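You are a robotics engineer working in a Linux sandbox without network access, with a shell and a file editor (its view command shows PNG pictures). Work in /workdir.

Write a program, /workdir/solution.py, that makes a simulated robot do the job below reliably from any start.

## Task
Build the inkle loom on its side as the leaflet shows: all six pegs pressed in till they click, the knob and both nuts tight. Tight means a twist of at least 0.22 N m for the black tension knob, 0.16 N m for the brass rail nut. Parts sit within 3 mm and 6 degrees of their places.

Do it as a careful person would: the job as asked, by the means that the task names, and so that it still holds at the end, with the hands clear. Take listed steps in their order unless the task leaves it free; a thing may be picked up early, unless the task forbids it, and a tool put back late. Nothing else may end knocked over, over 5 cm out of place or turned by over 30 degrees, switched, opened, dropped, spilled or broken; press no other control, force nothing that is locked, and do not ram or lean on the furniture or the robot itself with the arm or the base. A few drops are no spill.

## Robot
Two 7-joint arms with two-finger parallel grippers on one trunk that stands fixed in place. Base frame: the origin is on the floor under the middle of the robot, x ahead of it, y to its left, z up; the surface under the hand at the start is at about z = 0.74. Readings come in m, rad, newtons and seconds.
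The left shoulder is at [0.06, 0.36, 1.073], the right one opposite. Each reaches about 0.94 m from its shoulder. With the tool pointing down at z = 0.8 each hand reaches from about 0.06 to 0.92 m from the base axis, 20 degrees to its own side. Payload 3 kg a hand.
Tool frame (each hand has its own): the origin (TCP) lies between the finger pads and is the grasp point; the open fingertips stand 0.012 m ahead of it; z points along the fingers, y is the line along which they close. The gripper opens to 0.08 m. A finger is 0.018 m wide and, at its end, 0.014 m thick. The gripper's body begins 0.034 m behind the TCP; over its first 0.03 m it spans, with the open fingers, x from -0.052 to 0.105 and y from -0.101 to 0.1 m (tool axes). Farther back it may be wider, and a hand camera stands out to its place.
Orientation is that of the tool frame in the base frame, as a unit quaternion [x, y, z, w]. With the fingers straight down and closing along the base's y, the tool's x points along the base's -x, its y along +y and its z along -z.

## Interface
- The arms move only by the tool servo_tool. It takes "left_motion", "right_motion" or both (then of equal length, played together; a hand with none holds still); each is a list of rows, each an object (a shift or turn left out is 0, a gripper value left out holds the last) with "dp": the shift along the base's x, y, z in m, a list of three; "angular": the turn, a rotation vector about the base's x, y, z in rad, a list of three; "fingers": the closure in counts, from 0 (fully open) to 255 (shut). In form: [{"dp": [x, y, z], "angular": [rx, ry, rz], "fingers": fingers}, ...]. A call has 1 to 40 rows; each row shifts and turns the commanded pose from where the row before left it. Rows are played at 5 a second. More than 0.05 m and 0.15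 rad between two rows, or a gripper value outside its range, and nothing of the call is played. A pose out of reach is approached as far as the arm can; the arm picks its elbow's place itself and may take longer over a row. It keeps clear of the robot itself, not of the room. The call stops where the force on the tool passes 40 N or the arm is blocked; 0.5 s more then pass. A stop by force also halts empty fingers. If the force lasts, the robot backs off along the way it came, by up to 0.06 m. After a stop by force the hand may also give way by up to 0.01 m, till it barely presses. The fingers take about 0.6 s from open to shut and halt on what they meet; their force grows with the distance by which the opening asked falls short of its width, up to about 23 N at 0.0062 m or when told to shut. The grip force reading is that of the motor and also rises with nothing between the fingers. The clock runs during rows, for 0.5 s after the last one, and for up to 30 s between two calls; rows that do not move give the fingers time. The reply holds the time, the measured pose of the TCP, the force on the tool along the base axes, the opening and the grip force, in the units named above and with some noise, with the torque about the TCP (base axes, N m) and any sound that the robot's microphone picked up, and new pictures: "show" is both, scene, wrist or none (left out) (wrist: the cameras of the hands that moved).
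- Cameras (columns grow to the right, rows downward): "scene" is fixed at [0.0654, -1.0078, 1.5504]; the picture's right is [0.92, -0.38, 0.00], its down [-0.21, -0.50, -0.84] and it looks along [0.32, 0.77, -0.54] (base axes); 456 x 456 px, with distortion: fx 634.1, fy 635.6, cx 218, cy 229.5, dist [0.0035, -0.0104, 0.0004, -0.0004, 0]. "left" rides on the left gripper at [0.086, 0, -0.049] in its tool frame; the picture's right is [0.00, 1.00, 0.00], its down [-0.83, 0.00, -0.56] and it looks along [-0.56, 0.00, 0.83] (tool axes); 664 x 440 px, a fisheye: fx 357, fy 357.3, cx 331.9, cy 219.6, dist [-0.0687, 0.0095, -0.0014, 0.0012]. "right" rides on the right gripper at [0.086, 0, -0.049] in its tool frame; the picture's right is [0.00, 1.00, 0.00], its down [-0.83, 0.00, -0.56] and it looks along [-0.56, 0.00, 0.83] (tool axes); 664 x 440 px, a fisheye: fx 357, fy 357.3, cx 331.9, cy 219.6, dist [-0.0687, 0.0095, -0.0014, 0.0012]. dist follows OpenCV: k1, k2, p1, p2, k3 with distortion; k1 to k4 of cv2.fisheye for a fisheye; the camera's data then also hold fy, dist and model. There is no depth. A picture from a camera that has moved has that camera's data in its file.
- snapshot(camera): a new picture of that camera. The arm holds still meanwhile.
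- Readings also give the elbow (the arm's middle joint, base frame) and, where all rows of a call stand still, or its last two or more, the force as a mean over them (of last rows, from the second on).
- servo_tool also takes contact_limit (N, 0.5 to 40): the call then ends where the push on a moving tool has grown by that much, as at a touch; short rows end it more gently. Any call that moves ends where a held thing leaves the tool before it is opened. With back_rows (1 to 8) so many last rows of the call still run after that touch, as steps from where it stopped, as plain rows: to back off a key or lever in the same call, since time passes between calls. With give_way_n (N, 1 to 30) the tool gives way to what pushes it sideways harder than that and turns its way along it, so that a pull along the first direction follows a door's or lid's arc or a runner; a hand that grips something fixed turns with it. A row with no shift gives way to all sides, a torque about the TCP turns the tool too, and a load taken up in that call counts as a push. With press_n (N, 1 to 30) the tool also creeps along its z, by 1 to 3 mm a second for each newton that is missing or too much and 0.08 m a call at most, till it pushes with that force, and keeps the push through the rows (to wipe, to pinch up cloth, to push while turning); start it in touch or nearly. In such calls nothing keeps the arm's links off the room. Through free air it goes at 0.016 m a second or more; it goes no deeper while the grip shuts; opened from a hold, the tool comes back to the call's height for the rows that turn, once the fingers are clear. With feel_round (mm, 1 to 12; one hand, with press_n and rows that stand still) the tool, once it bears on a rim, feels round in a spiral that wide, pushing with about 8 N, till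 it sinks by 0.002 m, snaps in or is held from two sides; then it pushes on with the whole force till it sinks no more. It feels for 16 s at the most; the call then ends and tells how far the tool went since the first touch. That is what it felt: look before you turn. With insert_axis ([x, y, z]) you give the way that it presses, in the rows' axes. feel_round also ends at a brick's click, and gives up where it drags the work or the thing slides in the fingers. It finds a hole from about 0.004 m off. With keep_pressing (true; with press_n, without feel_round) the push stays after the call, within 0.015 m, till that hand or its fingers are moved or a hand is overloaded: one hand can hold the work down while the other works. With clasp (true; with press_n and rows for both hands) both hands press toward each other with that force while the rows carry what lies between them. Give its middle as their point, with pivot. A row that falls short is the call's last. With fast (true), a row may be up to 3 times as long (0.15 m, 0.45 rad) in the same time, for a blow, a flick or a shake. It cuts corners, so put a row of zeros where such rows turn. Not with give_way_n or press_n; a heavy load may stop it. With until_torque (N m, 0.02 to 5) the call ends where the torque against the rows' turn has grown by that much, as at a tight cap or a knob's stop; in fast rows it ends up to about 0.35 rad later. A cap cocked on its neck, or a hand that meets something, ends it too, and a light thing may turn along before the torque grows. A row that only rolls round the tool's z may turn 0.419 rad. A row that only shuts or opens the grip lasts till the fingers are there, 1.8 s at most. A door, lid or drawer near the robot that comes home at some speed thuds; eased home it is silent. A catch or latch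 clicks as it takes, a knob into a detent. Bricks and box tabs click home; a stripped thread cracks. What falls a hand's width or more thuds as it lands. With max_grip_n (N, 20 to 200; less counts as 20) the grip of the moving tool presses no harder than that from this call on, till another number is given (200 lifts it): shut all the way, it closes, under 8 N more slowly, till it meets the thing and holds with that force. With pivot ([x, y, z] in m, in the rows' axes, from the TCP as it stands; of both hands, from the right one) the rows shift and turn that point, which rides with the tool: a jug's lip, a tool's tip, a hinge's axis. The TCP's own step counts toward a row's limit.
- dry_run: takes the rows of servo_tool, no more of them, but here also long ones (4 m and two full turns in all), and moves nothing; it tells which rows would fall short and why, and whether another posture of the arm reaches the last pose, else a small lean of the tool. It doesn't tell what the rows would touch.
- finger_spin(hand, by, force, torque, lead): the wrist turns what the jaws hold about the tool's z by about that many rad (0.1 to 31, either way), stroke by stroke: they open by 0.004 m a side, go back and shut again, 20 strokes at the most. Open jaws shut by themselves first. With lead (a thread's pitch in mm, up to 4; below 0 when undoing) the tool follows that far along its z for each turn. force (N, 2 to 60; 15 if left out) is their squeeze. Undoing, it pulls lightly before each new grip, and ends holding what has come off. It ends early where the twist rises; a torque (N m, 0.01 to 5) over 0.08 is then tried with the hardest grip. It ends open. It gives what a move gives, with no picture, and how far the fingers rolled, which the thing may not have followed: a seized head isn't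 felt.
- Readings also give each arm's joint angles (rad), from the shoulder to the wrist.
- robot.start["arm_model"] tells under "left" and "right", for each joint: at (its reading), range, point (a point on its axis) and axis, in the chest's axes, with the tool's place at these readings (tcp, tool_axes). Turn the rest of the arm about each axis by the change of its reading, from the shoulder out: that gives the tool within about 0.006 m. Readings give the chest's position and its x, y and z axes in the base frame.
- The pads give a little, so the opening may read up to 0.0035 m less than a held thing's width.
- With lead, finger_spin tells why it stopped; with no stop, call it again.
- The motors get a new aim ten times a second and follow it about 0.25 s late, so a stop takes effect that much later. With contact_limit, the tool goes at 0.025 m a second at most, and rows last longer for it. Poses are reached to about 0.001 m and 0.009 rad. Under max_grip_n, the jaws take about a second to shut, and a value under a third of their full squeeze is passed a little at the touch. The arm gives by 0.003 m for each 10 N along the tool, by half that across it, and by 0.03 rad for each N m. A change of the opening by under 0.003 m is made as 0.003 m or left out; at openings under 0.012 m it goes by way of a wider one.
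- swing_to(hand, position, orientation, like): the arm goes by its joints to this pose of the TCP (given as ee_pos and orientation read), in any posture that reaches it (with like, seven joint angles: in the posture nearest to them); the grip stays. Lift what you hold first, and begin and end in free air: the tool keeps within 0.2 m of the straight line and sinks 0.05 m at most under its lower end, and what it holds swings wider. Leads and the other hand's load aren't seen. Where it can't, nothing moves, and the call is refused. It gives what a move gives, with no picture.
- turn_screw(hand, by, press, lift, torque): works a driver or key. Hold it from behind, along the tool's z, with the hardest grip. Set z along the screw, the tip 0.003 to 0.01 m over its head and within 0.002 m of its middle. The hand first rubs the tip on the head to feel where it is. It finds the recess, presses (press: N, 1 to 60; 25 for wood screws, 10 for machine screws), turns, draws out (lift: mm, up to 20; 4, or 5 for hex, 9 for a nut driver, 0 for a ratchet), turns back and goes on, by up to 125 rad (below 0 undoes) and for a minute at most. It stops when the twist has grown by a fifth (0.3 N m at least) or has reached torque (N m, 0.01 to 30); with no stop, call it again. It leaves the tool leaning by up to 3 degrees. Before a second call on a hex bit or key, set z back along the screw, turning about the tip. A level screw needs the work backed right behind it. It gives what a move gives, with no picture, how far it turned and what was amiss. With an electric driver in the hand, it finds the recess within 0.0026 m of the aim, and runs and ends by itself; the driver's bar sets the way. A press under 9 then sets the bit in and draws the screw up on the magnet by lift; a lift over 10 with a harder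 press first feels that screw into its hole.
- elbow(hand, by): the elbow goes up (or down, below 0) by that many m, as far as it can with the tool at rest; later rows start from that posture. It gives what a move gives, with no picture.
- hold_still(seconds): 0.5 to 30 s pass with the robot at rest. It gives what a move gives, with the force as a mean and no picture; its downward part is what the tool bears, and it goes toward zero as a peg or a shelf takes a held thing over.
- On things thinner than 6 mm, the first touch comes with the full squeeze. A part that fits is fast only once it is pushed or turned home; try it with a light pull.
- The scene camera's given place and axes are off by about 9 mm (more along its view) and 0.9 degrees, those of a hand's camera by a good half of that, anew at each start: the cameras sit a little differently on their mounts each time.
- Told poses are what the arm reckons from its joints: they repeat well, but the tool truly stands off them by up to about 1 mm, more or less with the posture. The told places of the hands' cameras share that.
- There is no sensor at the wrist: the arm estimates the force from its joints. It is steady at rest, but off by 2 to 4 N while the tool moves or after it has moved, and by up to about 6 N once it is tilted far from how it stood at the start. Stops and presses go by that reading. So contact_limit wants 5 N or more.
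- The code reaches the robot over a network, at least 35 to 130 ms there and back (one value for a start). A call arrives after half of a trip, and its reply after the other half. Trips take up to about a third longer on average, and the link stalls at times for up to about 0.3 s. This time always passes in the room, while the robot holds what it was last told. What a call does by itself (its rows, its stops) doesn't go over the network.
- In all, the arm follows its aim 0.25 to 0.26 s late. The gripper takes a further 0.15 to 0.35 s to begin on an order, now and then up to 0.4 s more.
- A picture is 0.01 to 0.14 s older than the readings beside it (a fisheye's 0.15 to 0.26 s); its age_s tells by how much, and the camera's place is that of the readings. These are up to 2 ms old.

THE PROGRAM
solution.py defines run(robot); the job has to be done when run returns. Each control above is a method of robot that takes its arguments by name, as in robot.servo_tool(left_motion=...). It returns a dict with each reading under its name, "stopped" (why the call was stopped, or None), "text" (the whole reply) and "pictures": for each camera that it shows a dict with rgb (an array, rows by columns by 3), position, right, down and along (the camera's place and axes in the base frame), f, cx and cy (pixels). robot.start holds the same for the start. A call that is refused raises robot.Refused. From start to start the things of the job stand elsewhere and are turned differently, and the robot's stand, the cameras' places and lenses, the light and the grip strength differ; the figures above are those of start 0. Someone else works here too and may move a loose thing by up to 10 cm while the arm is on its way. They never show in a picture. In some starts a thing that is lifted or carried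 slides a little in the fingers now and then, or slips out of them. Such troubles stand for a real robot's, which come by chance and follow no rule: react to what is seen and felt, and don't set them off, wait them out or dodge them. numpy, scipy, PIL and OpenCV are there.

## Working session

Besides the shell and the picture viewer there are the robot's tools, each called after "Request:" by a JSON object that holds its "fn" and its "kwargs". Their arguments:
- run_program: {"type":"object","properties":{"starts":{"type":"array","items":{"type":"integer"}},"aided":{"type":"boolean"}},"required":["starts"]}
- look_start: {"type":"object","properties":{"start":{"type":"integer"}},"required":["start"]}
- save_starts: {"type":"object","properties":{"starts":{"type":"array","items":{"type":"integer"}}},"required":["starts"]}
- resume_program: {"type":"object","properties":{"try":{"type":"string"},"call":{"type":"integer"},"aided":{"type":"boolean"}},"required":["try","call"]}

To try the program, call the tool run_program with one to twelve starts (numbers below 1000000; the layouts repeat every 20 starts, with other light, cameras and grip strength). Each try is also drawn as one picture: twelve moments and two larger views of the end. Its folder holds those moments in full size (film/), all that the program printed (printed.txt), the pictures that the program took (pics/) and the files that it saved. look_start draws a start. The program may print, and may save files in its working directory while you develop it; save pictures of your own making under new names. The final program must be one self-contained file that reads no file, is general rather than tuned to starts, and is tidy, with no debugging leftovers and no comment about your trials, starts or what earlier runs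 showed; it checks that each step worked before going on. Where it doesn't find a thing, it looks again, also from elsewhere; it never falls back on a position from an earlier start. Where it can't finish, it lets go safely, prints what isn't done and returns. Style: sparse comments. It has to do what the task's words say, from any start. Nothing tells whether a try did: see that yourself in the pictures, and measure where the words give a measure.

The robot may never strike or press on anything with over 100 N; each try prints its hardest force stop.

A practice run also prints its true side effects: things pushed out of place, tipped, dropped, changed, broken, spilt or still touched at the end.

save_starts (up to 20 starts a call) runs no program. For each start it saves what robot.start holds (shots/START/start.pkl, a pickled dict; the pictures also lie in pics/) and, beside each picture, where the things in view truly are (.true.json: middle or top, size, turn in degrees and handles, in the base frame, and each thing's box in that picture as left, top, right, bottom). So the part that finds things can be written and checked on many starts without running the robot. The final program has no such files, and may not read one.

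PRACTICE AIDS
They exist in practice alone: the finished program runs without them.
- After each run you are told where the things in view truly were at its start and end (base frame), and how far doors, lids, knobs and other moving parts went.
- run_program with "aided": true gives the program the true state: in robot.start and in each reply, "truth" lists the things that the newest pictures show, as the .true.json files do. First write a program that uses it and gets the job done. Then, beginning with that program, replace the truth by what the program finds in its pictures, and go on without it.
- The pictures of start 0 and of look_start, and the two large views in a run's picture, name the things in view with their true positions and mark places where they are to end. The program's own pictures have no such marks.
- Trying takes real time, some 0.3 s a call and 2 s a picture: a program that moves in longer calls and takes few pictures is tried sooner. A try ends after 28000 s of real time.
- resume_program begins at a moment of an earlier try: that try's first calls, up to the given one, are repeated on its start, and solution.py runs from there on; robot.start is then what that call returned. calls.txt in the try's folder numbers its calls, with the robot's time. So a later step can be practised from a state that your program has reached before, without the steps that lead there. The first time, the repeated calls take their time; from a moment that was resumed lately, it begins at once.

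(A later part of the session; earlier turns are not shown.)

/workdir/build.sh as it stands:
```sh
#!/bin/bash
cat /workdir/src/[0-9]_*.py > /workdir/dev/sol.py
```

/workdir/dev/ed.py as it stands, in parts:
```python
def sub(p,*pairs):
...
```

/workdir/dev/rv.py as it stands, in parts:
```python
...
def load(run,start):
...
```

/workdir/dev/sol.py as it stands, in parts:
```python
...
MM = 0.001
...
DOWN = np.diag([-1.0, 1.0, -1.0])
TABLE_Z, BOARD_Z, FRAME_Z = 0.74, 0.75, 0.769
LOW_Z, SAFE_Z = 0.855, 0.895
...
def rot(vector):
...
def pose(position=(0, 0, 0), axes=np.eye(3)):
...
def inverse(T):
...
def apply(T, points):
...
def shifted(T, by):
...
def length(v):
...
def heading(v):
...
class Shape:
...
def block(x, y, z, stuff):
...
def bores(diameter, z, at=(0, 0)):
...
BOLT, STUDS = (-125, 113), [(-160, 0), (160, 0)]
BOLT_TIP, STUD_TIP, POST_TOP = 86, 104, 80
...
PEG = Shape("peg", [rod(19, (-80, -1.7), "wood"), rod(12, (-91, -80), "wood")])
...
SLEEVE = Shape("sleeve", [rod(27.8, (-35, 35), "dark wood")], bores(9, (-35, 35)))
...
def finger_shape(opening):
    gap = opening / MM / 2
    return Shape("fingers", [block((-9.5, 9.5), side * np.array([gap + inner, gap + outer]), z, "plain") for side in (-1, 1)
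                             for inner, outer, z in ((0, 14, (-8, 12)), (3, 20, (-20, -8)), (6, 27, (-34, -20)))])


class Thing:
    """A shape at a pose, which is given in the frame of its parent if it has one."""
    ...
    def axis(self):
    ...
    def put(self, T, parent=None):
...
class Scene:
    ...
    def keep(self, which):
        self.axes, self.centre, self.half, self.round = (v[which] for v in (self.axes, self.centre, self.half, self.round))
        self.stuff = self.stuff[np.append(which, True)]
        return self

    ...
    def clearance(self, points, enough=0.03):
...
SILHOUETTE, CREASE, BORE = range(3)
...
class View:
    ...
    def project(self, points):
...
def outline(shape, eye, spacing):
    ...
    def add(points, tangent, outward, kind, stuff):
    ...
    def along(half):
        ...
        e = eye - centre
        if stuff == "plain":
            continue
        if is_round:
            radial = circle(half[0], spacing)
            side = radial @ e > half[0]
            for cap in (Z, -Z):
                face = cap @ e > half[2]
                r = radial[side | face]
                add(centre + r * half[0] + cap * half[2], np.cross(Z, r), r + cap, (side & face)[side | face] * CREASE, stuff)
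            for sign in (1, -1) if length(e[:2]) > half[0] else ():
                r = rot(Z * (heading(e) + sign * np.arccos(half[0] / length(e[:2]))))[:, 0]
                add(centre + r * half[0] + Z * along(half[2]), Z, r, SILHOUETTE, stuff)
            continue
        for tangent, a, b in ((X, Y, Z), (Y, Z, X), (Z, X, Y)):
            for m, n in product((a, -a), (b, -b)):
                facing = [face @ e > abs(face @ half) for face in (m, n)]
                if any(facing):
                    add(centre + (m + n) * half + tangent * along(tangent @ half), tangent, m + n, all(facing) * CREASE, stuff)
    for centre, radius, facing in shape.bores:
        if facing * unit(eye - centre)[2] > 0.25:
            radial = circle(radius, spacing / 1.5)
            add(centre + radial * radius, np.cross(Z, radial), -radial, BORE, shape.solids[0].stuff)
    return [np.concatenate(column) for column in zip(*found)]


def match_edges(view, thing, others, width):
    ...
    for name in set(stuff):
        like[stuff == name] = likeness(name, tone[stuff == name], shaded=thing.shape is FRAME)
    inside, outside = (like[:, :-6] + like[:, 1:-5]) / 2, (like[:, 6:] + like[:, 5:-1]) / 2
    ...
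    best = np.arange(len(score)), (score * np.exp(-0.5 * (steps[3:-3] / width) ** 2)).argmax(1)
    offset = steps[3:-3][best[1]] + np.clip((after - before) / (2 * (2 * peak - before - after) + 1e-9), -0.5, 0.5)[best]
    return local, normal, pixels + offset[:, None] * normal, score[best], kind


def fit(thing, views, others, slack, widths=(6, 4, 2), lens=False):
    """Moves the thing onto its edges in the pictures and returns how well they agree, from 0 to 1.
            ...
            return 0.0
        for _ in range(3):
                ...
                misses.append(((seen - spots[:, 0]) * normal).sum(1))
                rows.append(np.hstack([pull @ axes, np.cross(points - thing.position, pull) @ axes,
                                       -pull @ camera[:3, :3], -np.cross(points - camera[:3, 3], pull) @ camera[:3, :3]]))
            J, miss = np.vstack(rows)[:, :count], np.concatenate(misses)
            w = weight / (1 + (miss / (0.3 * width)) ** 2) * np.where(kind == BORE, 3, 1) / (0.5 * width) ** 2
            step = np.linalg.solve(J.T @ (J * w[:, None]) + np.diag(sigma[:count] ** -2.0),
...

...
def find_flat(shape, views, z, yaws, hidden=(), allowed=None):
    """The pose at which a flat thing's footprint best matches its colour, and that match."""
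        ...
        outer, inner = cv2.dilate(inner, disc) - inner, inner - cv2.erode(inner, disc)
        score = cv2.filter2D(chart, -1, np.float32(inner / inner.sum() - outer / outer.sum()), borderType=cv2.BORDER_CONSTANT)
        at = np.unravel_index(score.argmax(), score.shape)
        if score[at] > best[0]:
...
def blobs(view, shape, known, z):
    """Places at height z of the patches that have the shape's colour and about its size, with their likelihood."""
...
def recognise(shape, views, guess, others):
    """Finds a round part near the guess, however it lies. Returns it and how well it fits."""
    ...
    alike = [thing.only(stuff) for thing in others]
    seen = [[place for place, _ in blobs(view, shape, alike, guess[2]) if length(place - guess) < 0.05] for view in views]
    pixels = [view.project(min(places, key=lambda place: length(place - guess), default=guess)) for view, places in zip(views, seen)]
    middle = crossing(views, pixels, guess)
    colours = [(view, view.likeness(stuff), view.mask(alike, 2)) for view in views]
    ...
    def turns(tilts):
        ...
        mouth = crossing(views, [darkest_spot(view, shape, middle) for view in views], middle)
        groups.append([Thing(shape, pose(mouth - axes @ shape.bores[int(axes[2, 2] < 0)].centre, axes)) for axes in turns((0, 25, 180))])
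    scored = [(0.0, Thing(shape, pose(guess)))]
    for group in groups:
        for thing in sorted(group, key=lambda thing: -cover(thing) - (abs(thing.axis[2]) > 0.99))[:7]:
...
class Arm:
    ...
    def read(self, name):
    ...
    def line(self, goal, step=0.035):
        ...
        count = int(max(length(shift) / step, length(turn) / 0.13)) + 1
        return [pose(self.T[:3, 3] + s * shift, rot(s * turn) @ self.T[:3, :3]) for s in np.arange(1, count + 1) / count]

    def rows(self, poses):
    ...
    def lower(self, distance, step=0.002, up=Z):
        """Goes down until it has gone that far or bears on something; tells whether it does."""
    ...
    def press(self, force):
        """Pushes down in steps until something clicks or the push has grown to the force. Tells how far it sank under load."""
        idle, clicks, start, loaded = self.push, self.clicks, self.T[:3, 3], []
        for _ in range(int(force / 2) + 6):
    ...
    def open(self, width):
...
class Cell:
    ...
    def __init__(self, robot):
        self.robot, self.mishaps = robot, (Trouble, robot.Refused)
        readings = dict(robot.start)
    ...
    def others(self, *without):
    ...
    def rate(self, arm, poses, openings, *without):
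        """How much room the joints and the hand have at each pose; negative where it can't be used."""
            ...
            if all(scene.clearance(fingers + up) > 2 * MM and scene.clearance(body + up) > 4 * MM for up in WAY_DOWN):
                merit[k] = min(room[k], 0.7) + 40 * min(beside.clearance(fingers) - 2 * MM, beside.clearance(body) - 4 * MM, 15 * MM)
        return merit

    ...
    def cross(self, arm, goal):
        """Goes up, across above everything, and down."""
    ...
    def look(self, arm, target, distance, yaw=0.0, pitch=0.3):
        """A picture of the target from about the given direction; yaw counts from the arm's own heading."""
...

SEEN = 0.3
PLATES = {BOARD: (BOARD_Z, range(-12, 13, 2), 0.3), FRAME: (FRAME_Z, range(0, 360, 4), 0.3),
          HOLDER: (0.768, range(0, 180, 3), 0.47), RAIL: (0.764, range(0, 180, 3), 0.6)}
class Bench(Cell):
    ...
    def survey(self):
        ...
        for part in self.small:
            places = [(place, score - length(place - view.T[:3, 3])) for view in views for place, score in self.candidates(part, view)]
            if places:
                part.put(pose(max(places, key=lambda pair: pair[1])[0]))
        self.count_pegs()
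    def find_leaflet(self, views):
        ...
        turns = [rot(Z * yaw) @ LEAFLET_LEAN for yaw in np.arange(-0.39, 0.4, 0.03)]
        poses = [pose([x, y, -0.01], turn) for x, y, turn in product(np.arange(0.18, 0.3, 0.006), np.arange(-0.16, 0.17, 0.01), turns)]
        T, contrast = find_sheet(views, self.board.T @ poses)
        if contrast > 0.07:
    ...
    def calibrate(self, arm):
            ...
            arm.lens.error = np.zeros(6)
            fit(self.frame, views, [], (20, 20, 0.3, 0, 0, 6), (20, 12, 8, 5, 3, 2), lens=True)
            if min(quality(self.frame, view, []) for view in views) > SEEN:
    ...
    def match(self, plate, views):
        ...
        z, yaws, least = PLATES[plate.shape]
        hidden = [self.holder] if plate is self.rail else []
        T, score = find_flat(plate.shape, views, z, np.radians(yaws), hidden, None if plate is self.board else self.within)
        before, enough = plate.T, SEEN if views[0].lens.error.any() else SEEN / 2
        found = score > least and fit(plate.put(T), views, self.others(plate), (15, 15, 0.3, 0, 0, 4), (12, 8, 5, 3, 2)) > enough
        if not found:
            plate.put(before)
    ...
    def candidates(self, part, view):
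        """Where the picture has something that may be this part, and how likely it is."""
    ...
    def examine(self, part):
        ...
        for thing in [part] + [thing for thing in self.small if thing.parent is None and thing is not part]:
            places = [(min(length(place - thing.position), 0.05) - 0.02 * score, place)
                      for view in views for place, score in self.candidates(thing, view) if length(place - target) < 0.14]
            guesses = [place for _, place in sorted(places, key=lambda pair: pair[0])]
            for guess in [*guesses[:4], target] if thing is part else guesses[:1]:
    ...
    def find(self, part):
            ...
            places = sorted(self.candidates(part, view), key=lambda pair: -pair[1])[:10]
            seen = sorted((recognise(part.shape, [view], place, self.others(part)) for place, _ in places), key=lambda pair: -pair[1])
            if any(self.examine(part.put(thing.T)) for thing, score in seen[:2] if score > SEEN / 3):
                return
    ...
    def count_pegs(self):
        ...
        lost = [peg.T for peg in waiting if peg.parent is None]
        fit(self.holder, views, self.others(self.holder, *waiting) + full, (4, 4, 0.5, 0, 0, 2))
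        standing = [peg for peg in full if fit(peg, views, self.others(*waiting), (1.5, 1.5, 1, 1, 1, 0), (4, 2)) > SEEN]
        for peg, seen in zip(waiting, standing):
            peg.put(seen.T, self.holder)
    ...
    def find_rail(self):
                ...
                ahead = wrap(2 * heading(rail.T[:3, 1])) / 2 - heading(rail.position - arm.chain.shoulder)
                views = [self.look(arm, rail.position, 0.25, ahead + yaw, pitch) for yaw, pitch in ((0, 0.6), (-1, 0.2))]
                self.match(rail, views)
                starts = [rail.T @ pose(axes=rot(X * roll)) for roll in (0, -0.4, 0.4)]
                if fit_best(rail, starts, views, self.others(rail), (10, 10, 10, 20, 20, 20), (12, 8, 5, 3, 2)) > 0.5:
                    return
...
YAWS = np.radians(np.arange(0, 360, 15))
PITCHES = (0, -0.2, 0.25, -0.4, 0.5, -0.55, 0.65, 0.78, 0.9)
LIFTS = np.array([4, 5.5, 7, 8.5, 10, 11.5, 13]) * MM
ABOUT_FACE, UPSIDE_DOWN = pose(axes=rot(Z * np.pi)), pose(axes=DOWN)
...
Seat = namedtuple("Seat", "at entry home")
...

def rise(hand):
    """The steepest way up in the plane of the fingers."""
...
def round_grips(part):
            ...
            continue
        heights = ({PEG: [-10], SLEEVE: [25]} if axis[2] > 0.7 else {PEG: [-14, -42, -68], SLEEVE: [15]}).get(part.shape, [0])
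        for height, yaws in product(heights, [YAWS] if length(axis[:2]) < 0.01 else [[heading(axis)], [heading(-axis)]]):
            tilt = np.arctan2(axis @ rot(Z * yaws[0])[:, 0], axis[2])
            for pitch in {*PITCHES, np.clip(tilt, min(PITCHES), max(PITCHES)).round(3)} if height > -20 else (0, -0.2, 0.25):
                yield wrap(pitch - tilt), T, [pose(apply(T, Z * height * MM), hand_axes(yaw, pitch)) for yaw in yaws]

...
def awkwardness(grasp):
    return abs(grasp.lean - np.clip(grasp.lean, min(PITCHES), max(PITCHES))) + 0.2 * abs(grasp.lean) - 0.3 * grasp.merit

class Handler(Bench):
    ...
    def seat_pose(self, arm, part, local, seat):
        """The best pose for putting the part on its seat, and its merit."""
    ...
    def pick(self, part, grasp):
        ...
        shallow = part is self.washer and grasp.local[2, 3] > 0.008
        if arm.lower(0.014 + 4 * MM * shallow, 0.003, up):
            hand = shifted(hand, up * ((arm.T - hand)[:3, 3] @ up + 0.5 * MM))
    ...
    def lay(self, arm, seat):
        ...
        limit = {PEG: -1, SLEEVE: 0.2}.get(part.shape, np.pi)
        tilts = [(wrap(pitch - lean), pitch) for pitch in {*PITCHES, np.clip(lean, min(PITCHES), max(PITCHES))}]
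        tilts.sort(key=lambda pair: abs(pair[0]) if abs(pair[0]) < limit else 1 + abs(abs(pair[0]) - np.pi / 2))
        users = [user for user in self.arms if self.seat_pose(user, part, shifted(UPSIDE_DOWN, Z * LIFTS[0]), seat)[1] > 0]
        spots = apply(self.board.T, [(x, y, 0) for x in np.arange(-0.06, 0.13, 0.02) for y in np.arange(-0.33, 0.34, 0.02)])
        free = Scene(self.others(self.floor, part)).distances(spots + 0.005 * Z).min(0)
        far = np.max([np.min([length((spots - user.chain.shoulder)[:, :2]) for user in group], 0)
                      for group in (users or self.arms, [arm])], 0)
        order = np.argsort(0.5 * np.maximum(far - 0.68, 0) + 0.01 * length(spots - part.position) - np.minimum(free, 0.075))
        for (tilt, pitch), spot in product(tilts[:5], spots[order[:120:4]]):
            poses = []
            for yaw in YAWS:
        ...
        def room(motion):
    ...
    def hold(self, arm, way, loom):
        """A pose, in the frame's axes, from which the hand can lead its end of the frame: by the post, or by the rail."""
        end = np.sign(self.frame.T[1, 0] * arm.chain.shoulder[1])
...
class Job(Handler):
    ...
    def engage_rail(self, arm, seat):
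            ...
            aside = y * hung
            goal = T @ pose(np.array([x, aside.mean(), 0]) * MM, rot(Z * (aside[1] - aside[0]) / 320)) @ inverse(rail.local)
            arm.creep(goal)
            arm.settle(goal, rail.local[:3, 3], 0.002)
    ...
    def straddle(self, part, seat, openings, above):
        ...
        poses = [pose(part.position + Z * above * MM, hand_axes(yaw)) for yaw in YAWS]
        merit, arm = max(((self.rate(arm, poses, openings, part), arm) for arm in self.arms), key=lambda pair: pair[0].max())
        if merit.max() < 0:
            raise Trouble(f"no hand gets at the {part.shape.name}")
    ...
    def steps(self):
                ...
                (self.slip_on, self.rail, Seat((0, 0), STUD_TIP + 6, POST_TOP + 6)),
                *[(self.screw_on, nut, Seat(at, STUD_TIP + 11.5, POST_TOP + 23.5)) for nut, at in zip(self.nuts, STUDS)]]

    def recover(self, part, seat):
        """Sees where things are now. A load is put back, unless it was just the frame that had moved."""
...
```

```bash
cd /workdir; cp -r src src_027; python3 - <<'E'
import sys; sys.path.insert(0,'/workdir/dev')
from ed import *
sub('src/1_base.py',("TABLE_Z, BOARD_Z, FRAME_Z = 0.74, 0.75, 0.769","BOARD_Z, FRAME_Z = 0.75, 0.769"))
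sub('src/2_shapes.py',
('''    return Shape("fingers", [block((-9.5, 9.5), side * np.array([gap + inner, gap + outer]), z, "plain") for side in (-1, 1)
                             for inner, outer, z in ((0, 14, (-8, 12)), (3, 20, (-20, -8)), (6, 27, (-34, -20)))])
''','''    tiers = ((0, 14, (-8, 12)), (3, 20, (-20, -8)), (6, 27, (-34, -20)))
    return Shape("fingers", [block((-9.5, 9.5), side * np.array([gap + inner, gap + outer]), z, "plain")
                             for side in (-1, 1) for inner, outer, z in tiers])
'''),
('''        self.axes, self.centre, self.half, self.round = (v[which] for v in (self.axes, self.centre, self.half, self.round))
        self.stuff = self.stuff[np.append(which, True)]
''','''        self.axes, self.centre, self.half = self.axes[which], self.centre[which], self.half[which]
        self.round, self.stuff = self.round[which], self.stuff[np.append(which, True)]
'''))
sub('src/3_vision.py',
('''                r = radial[side | face]
                add(centre + r * half[0] + cap * half[2], np.cross(Z, r), r + cap, (side & face)[side | face] * CREASE, stuff)
''','''                r, kind = radial[side | face], (side & face)[side | face] * CREASE
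                add(centre + r * half[0] + cap * half[2], np.cross(Z, r), r + cap, kind, stuff)
'''),
('''                    add(centre + (m + n) * half + tangent * along(tangent @ half), tangent, m + n, all(facing) * CREASE, stuff)
''','''                    points = centre + (m + n) * half + tangent * along(tangent @ half)
                    add(points, tangent, m + n, all(facing) * CREASE, stuff)
'''),
('''    offset = steps[3:-3][best[1]] + np.clip((after - before) / (2 * (2 * peak - before - after) + 1e-9), -0.5, 0.5)[best]
''','''    fraction = np.clip((after - before) / (2 * (2 * peak - before - after) + 1e-9), -0.5, 0.5)
    offset = steps[3:-3][best[1]] + fraction[best]
'''),
('''                rows.append(np.hstack([pull @ axes, np.cross(points - thing.position, pull) @ axes,
                                       -pull @ camera[:3, :3], -np.cross(points - camera[:3, 3], pull) @ camera[:3, :3]]))
''','''                rows.append(np.hstack([pull @ axes, np.cross(points - thing.position, pull) @ axes,
                                       -pull @ camera[:3, :3],
                                       -np.cross(points - camera[:3, 3], pull) @ camera[:3, :3]]))
'''),
('''        score = cv2.filter2D(chart, -1, np.float32(inner / inner.sum() - outer / outer.sum()), borderType=cv2.BORDER_CONSTANT)
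''','''        kernel = np.float32(inner / inner.sum() - outer / outer.sum())
        score = cv2.filter2D(chart, -1, kernel, borderType=cv2.BORDER_CONSTANT)
'''),
('''    seen = [[place for place, _ in blobs(view, shape, alike, guess[2]) if length(place - guess) < 0.05] for view in views]
    pixels = [view.project(min(places, key=lambda place: length(place - guess), default=guess)) for view, places in zip(views, seen)]
''','''    pixels = []
    for view in views:
        places = [place for place, _ in blobs(view, shape, alike, guess[2]) if length(place - guess) < 0.05]
        pixels.append(view.project(min(places, key=lambda place: length(place - guess), default=guess)))
'''),
('''        groups.append([Thing(shape, pose(mouth - axes @ shape.bores[int(axes[2, 2] < 0)].centre, axes)) for axes in turns((0, 25, 180))])
''','''        groups.append([Thing(shape, pose(mouth - axes @ shape.bores[int(axes[2, 2] < 0)].centre, axes))
                       for axes in turns((0, 25, 180))])
'''))
sub('src/4_arm.py',
('''        return [pose(self.T[:3, 3] + s * shift, rot(s * turn) @ self.T[:3, :3]) for s in np.arange(1, count + 1) / count]
''','''        shares = np.arange(1, count + 1) / count
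        return [pose(self.T[:3, 3] + share * shift, rot(share * turn) @ self.T[:3, :3]) for share in shares]
'''),
('''        """Pushes down in steps until something clicks or the push has grown to the force. Tells how far it sank under load."""
''','''        """Pushes down in steps until something clicks or the force is reached; tells how far it sank under load."""
'''))
sub('src/5_cell.py',
('''                merit[k] = min(room[k], 0.7) + 40 * min(beside.clearance(fingers) - 2 * MM, beside.clearance(body) - 4 * MM, 15 * MM)
''','''                spare = min(beside.clearance(fingers) - 2 * MM, beside.clearance(body) - 4 * MM, 15 * MM)
                merit[k] = min(room[k], 0.7) + 40 * spare
'''),
("(Trouble, robot.Refused)","(Trouble, robot.Refused, ValueError, cv2.error)"))
sub('src/6_bench.py',
('''            places = [(place, score - length(place - view.T[:3, 3])) for view in views for place, score in self.candidates(part, view)]
''','''            places = [(place, score - length(place - view.T[:3, 3]))
                      for view in views for place, score in self.candidates(part, view)]
'''),
('''        poses = [pose([x, y, -0.01], turn) for x, y, turn in product(np.arange(0.18, 0.3, 0.006), np.arange(-0.16, 0.17, 0.01), turns)]
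''','''        feet = product(np.arange(0.18, 0.3, 0.006), np.arange(-0.16, 0.17, 0.01), [-0.01])
        poses = [pose(foot, turn) for foot, turn in product(feet, turns)]
'''),
('''        hidden = [self.holder] if plate is self.rail else []
        T, score = find_flat(plate.shape, views, z, np.radians(yaws), hidden, None if plate is self.board else self.within)
        before, enough = plate.T, SEEN if views[0].lens.error.any() else SEEN / 2
        found = score > least and fit(plate.put(T), views, self.others(plate), (15, 15, 0.3, 0, 0, 4), (12, 8, 5, 3, 2)) > enough
''','''        hidden, allowed = [self.holder] if plate is self.rail else [], None if plate is self.board else self.within
        T, score = find_flat(plate.shape, views, z, np.radians(yaws), hidden, allowed)
        before, enough = plate.T, SEEN if views[0].lens.error.any() else SEEN / 2
        found = score > least and fit(plate.put(T), views, self.others(plate), (15, 15, 0.3, 0, 0, 4), WIDE) > enough
'''),
("SEEN = 0.3\n","SEEN, WIDE = 0.3, (12, 8, 5, 3, 2)\n"),
("(10, 10, 10, 20, 20, 20), (12, 8, 5, 3, 2))","(10, 10, 10, 20, 20, 20), WIDE)"),
("(20, 12, 8, 5, 3, 2)","(20, *WIDE)"),
('''            places = [(min(length(place - thing.position), 0.05) - 0.02 * score, place)
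                      for view in views for place, score in self.candidates(thing, view) if length(place - target) < 0.14]
''','''            places = [(min(length(place - thing.position), 0.05) - 0.02 * score, place) for view in views
                      for place, score in self.candidates(thing, view) if length(place - target) < 0.14]
'''),
('''            seen = sorted((recognise(part.shape, [view], place, self.others(part)) for place, _ in places), key=lambda pair: -pair[1])
''','''            seen = [recognise(part.shape, [view], place, self.others(part)) for place, _ in places]
            seen.sort(key=lambda pair: -pair[1])
'''),
('''        fit(self.holder, views, self.others(self.holder, *waiting) + full, (4, 4, 0.5, 0, 0, 2))
        standing = [peg for peg in full if fit(peg, views, self.others(*waiting), (1.5, 1.5, 1, 1, 1, 0), (4, 2)) > SEEN]
''','''        others = self.others(*waiting)
        fit(self.holder, views, self.others(self.holder, *waiting) + full, (4, 4, 0.5, 0, 0, 2))
        standing = [peg for peg in full if fit(peg, views, others, (1.5, 1.5, 1, 1, 1, 0), (4, 2)) > SEEN]
'''),
('''                views = [self.look(arm, rail.position, 0.25, ahead + yaw, pitch) for yaw, pitch in ((0, 0.6), (-1, 0.2))]
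''','''                views = [self.look(arm, rail.position, 0.25, *way) for way in ((ahead, 0.6), (ahead - 1, 0.2))]
'''))
sub('src/7_job.py',
('''        heights = ({PEG: [-10], SLEEVE: [25]} if axis[2] > 0.7 else {PEG: [-14, -42, -68], SLEEVE: [15]}).get(part.shape, [0])
        for height, yaws in product(heights, [YAWS] if length(axis[:2]) < 0.01 else [[heading(axis)], [heading(-axis)]]):
            tilt = np.arctan2(axis @ rot(Z * yaws[0])[:, 0], axis[2])
            for pitch in {*PITCHES, np.clip(tilt, min(PITCHES), max(PITCHES)).round(3)} if height > -20 else (0, -0.2, 0.25):
''','''        heights = {PEG: [-10], SLEEVE: [25]} if axis[2] > 0.7 else {PEG: [-14, -42, -68], SLEEVE: [15]}
        sides = [YAWS] if length(axis[:2]) < 0.01 else [[heading(axis)], [heading(-axis)]]
        for height, yaws in product(heights.get(part.shape, [0]), sides):
            tilt = np.arctan2(axis @ rot(Z * yaws[0])[:, 0], axis[2])
            for pitch in {*PITCHES, nearest_pitch(tilt).round(3)} if height > -20 else PITCHES[:3]:
'''),
('''def rise(hand):''','''def nearest_pitch(lean):
    return np.clip(lean, min(PITCHES), max(PITCHES))


def rise(hand):'''),
("abs(grasp.lean - np.clip(grasp.lean, min(PITCHES), max(PITCHES)))","abs(grasp.lean - nearest_pitch(grasp.lean))"),
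("{*PITCHES, np.clip(lean, min(PITCHES), max(PITCHES))}","{*PITCHES, nearest_pitch(lean)}"),
('''        users = [user for user in self.arms if self.seat_pose(user, part, shifted(UPSIDE_DOWN, Z * LIFTS[0]), seat)[1] > 0]
        spots = apply(self.board.T, [(x, y, 0) for x in np.arange(-0.06, 0.13, 0.02) for y in np.arange(-0.33, 0.34, 0.02)])
''','''        straight = shifted(UPSIDE_DOWN, Z * LIFTS[0])
        users = [user for user in self.arms if self.seat_pose(user, part, straight, seat)[1] > 0]
        spots = apply(self.board.T, list(product(np.arange(-0.06, 0.13, 0.02), np.arange(-0.33, 0.34, 0.02), [0])))
'''),
('''        order = np.argsort(0.5 * np.maximum(far - 0.68, 0) + 0.01 * length(spots - part.position) - np.minimum(free, 0.075))
        for (tilt, pitch), spot in product(tilts[:5], spots[order[:120:4]]):
''','''        cost = 0.5 * np.maximum(far - 0.68, 0) + 0.01 * length(spots - part.position) - np.minimum(free, 0.075)
        for (tilt, pitch), spot in product(tilts[:5], spots[np.argsort(cost)[:120:4]]):
'''),
('''"""A pose, in the frame's axes, from which the hand can lead its end of the frame: by the post, or by the rail."""''','''"""A pose, in the frame's axes, from which the hand can lead its end by the post or by the rail."""'''),
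('''            goal = T @ pose(np.array([x, aside.mean(), 0]) * MM, rot(Z * (aside[1] - aside[0]) / 320)) @ inverse(rail.local)
''','''            nudge = pose(np.array([x, aside.mean(), 0]) * MM, rot(Z * (aside[1] - aside[0]) / (2 * STUDS[1][0])))
            goal = T @ nudge @ inverse(rail.local)
'''),
('''        merit, arm = max(((self.rate(arm, poses, openings, part), arm) for arm in self.arms), key=lambda pair: pair[0].max())
''','''        merits = [(self.rate(arm, poses, openings, part), arm) for arm in self.arms]
        merit, arm = max(merits, key=lambda pair: pair[0].max())
'''),
('''                *[(self.screw_on, nut, Seat(at, STUD_TIP + 11.5, POST_TOP + 23.5)) for nut, at in zip(self.nuts, STUDS)]]
''','''                *[(self.screw_on, nut, Seat(at, STUD_TIP + 11.5, POST_TOP + 23.5))
                  for nut, at in zip(self.nuts, STUDS)]]
'''),
("arm.lower(0.014 + 4 * MM * shallow, 0.003, up)","arm.lower(0.018 if shallow else 0.014, 0.0015 if shallow else 0.003, up)"),
)
E
./build.sh; awk 'length>120{print FILENAME":"FNR": "$0}' src/*.py; python3 -c "import ast;ast.parse(open('dev/sol.py').read())"; grep -n "TABLE_Z" dev/*.py | head; cp solution.py dev/stub.py; cp dev/sol.py solution.py; wc solution.py
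```

```text
 1629  9569 79375 solution.py
```

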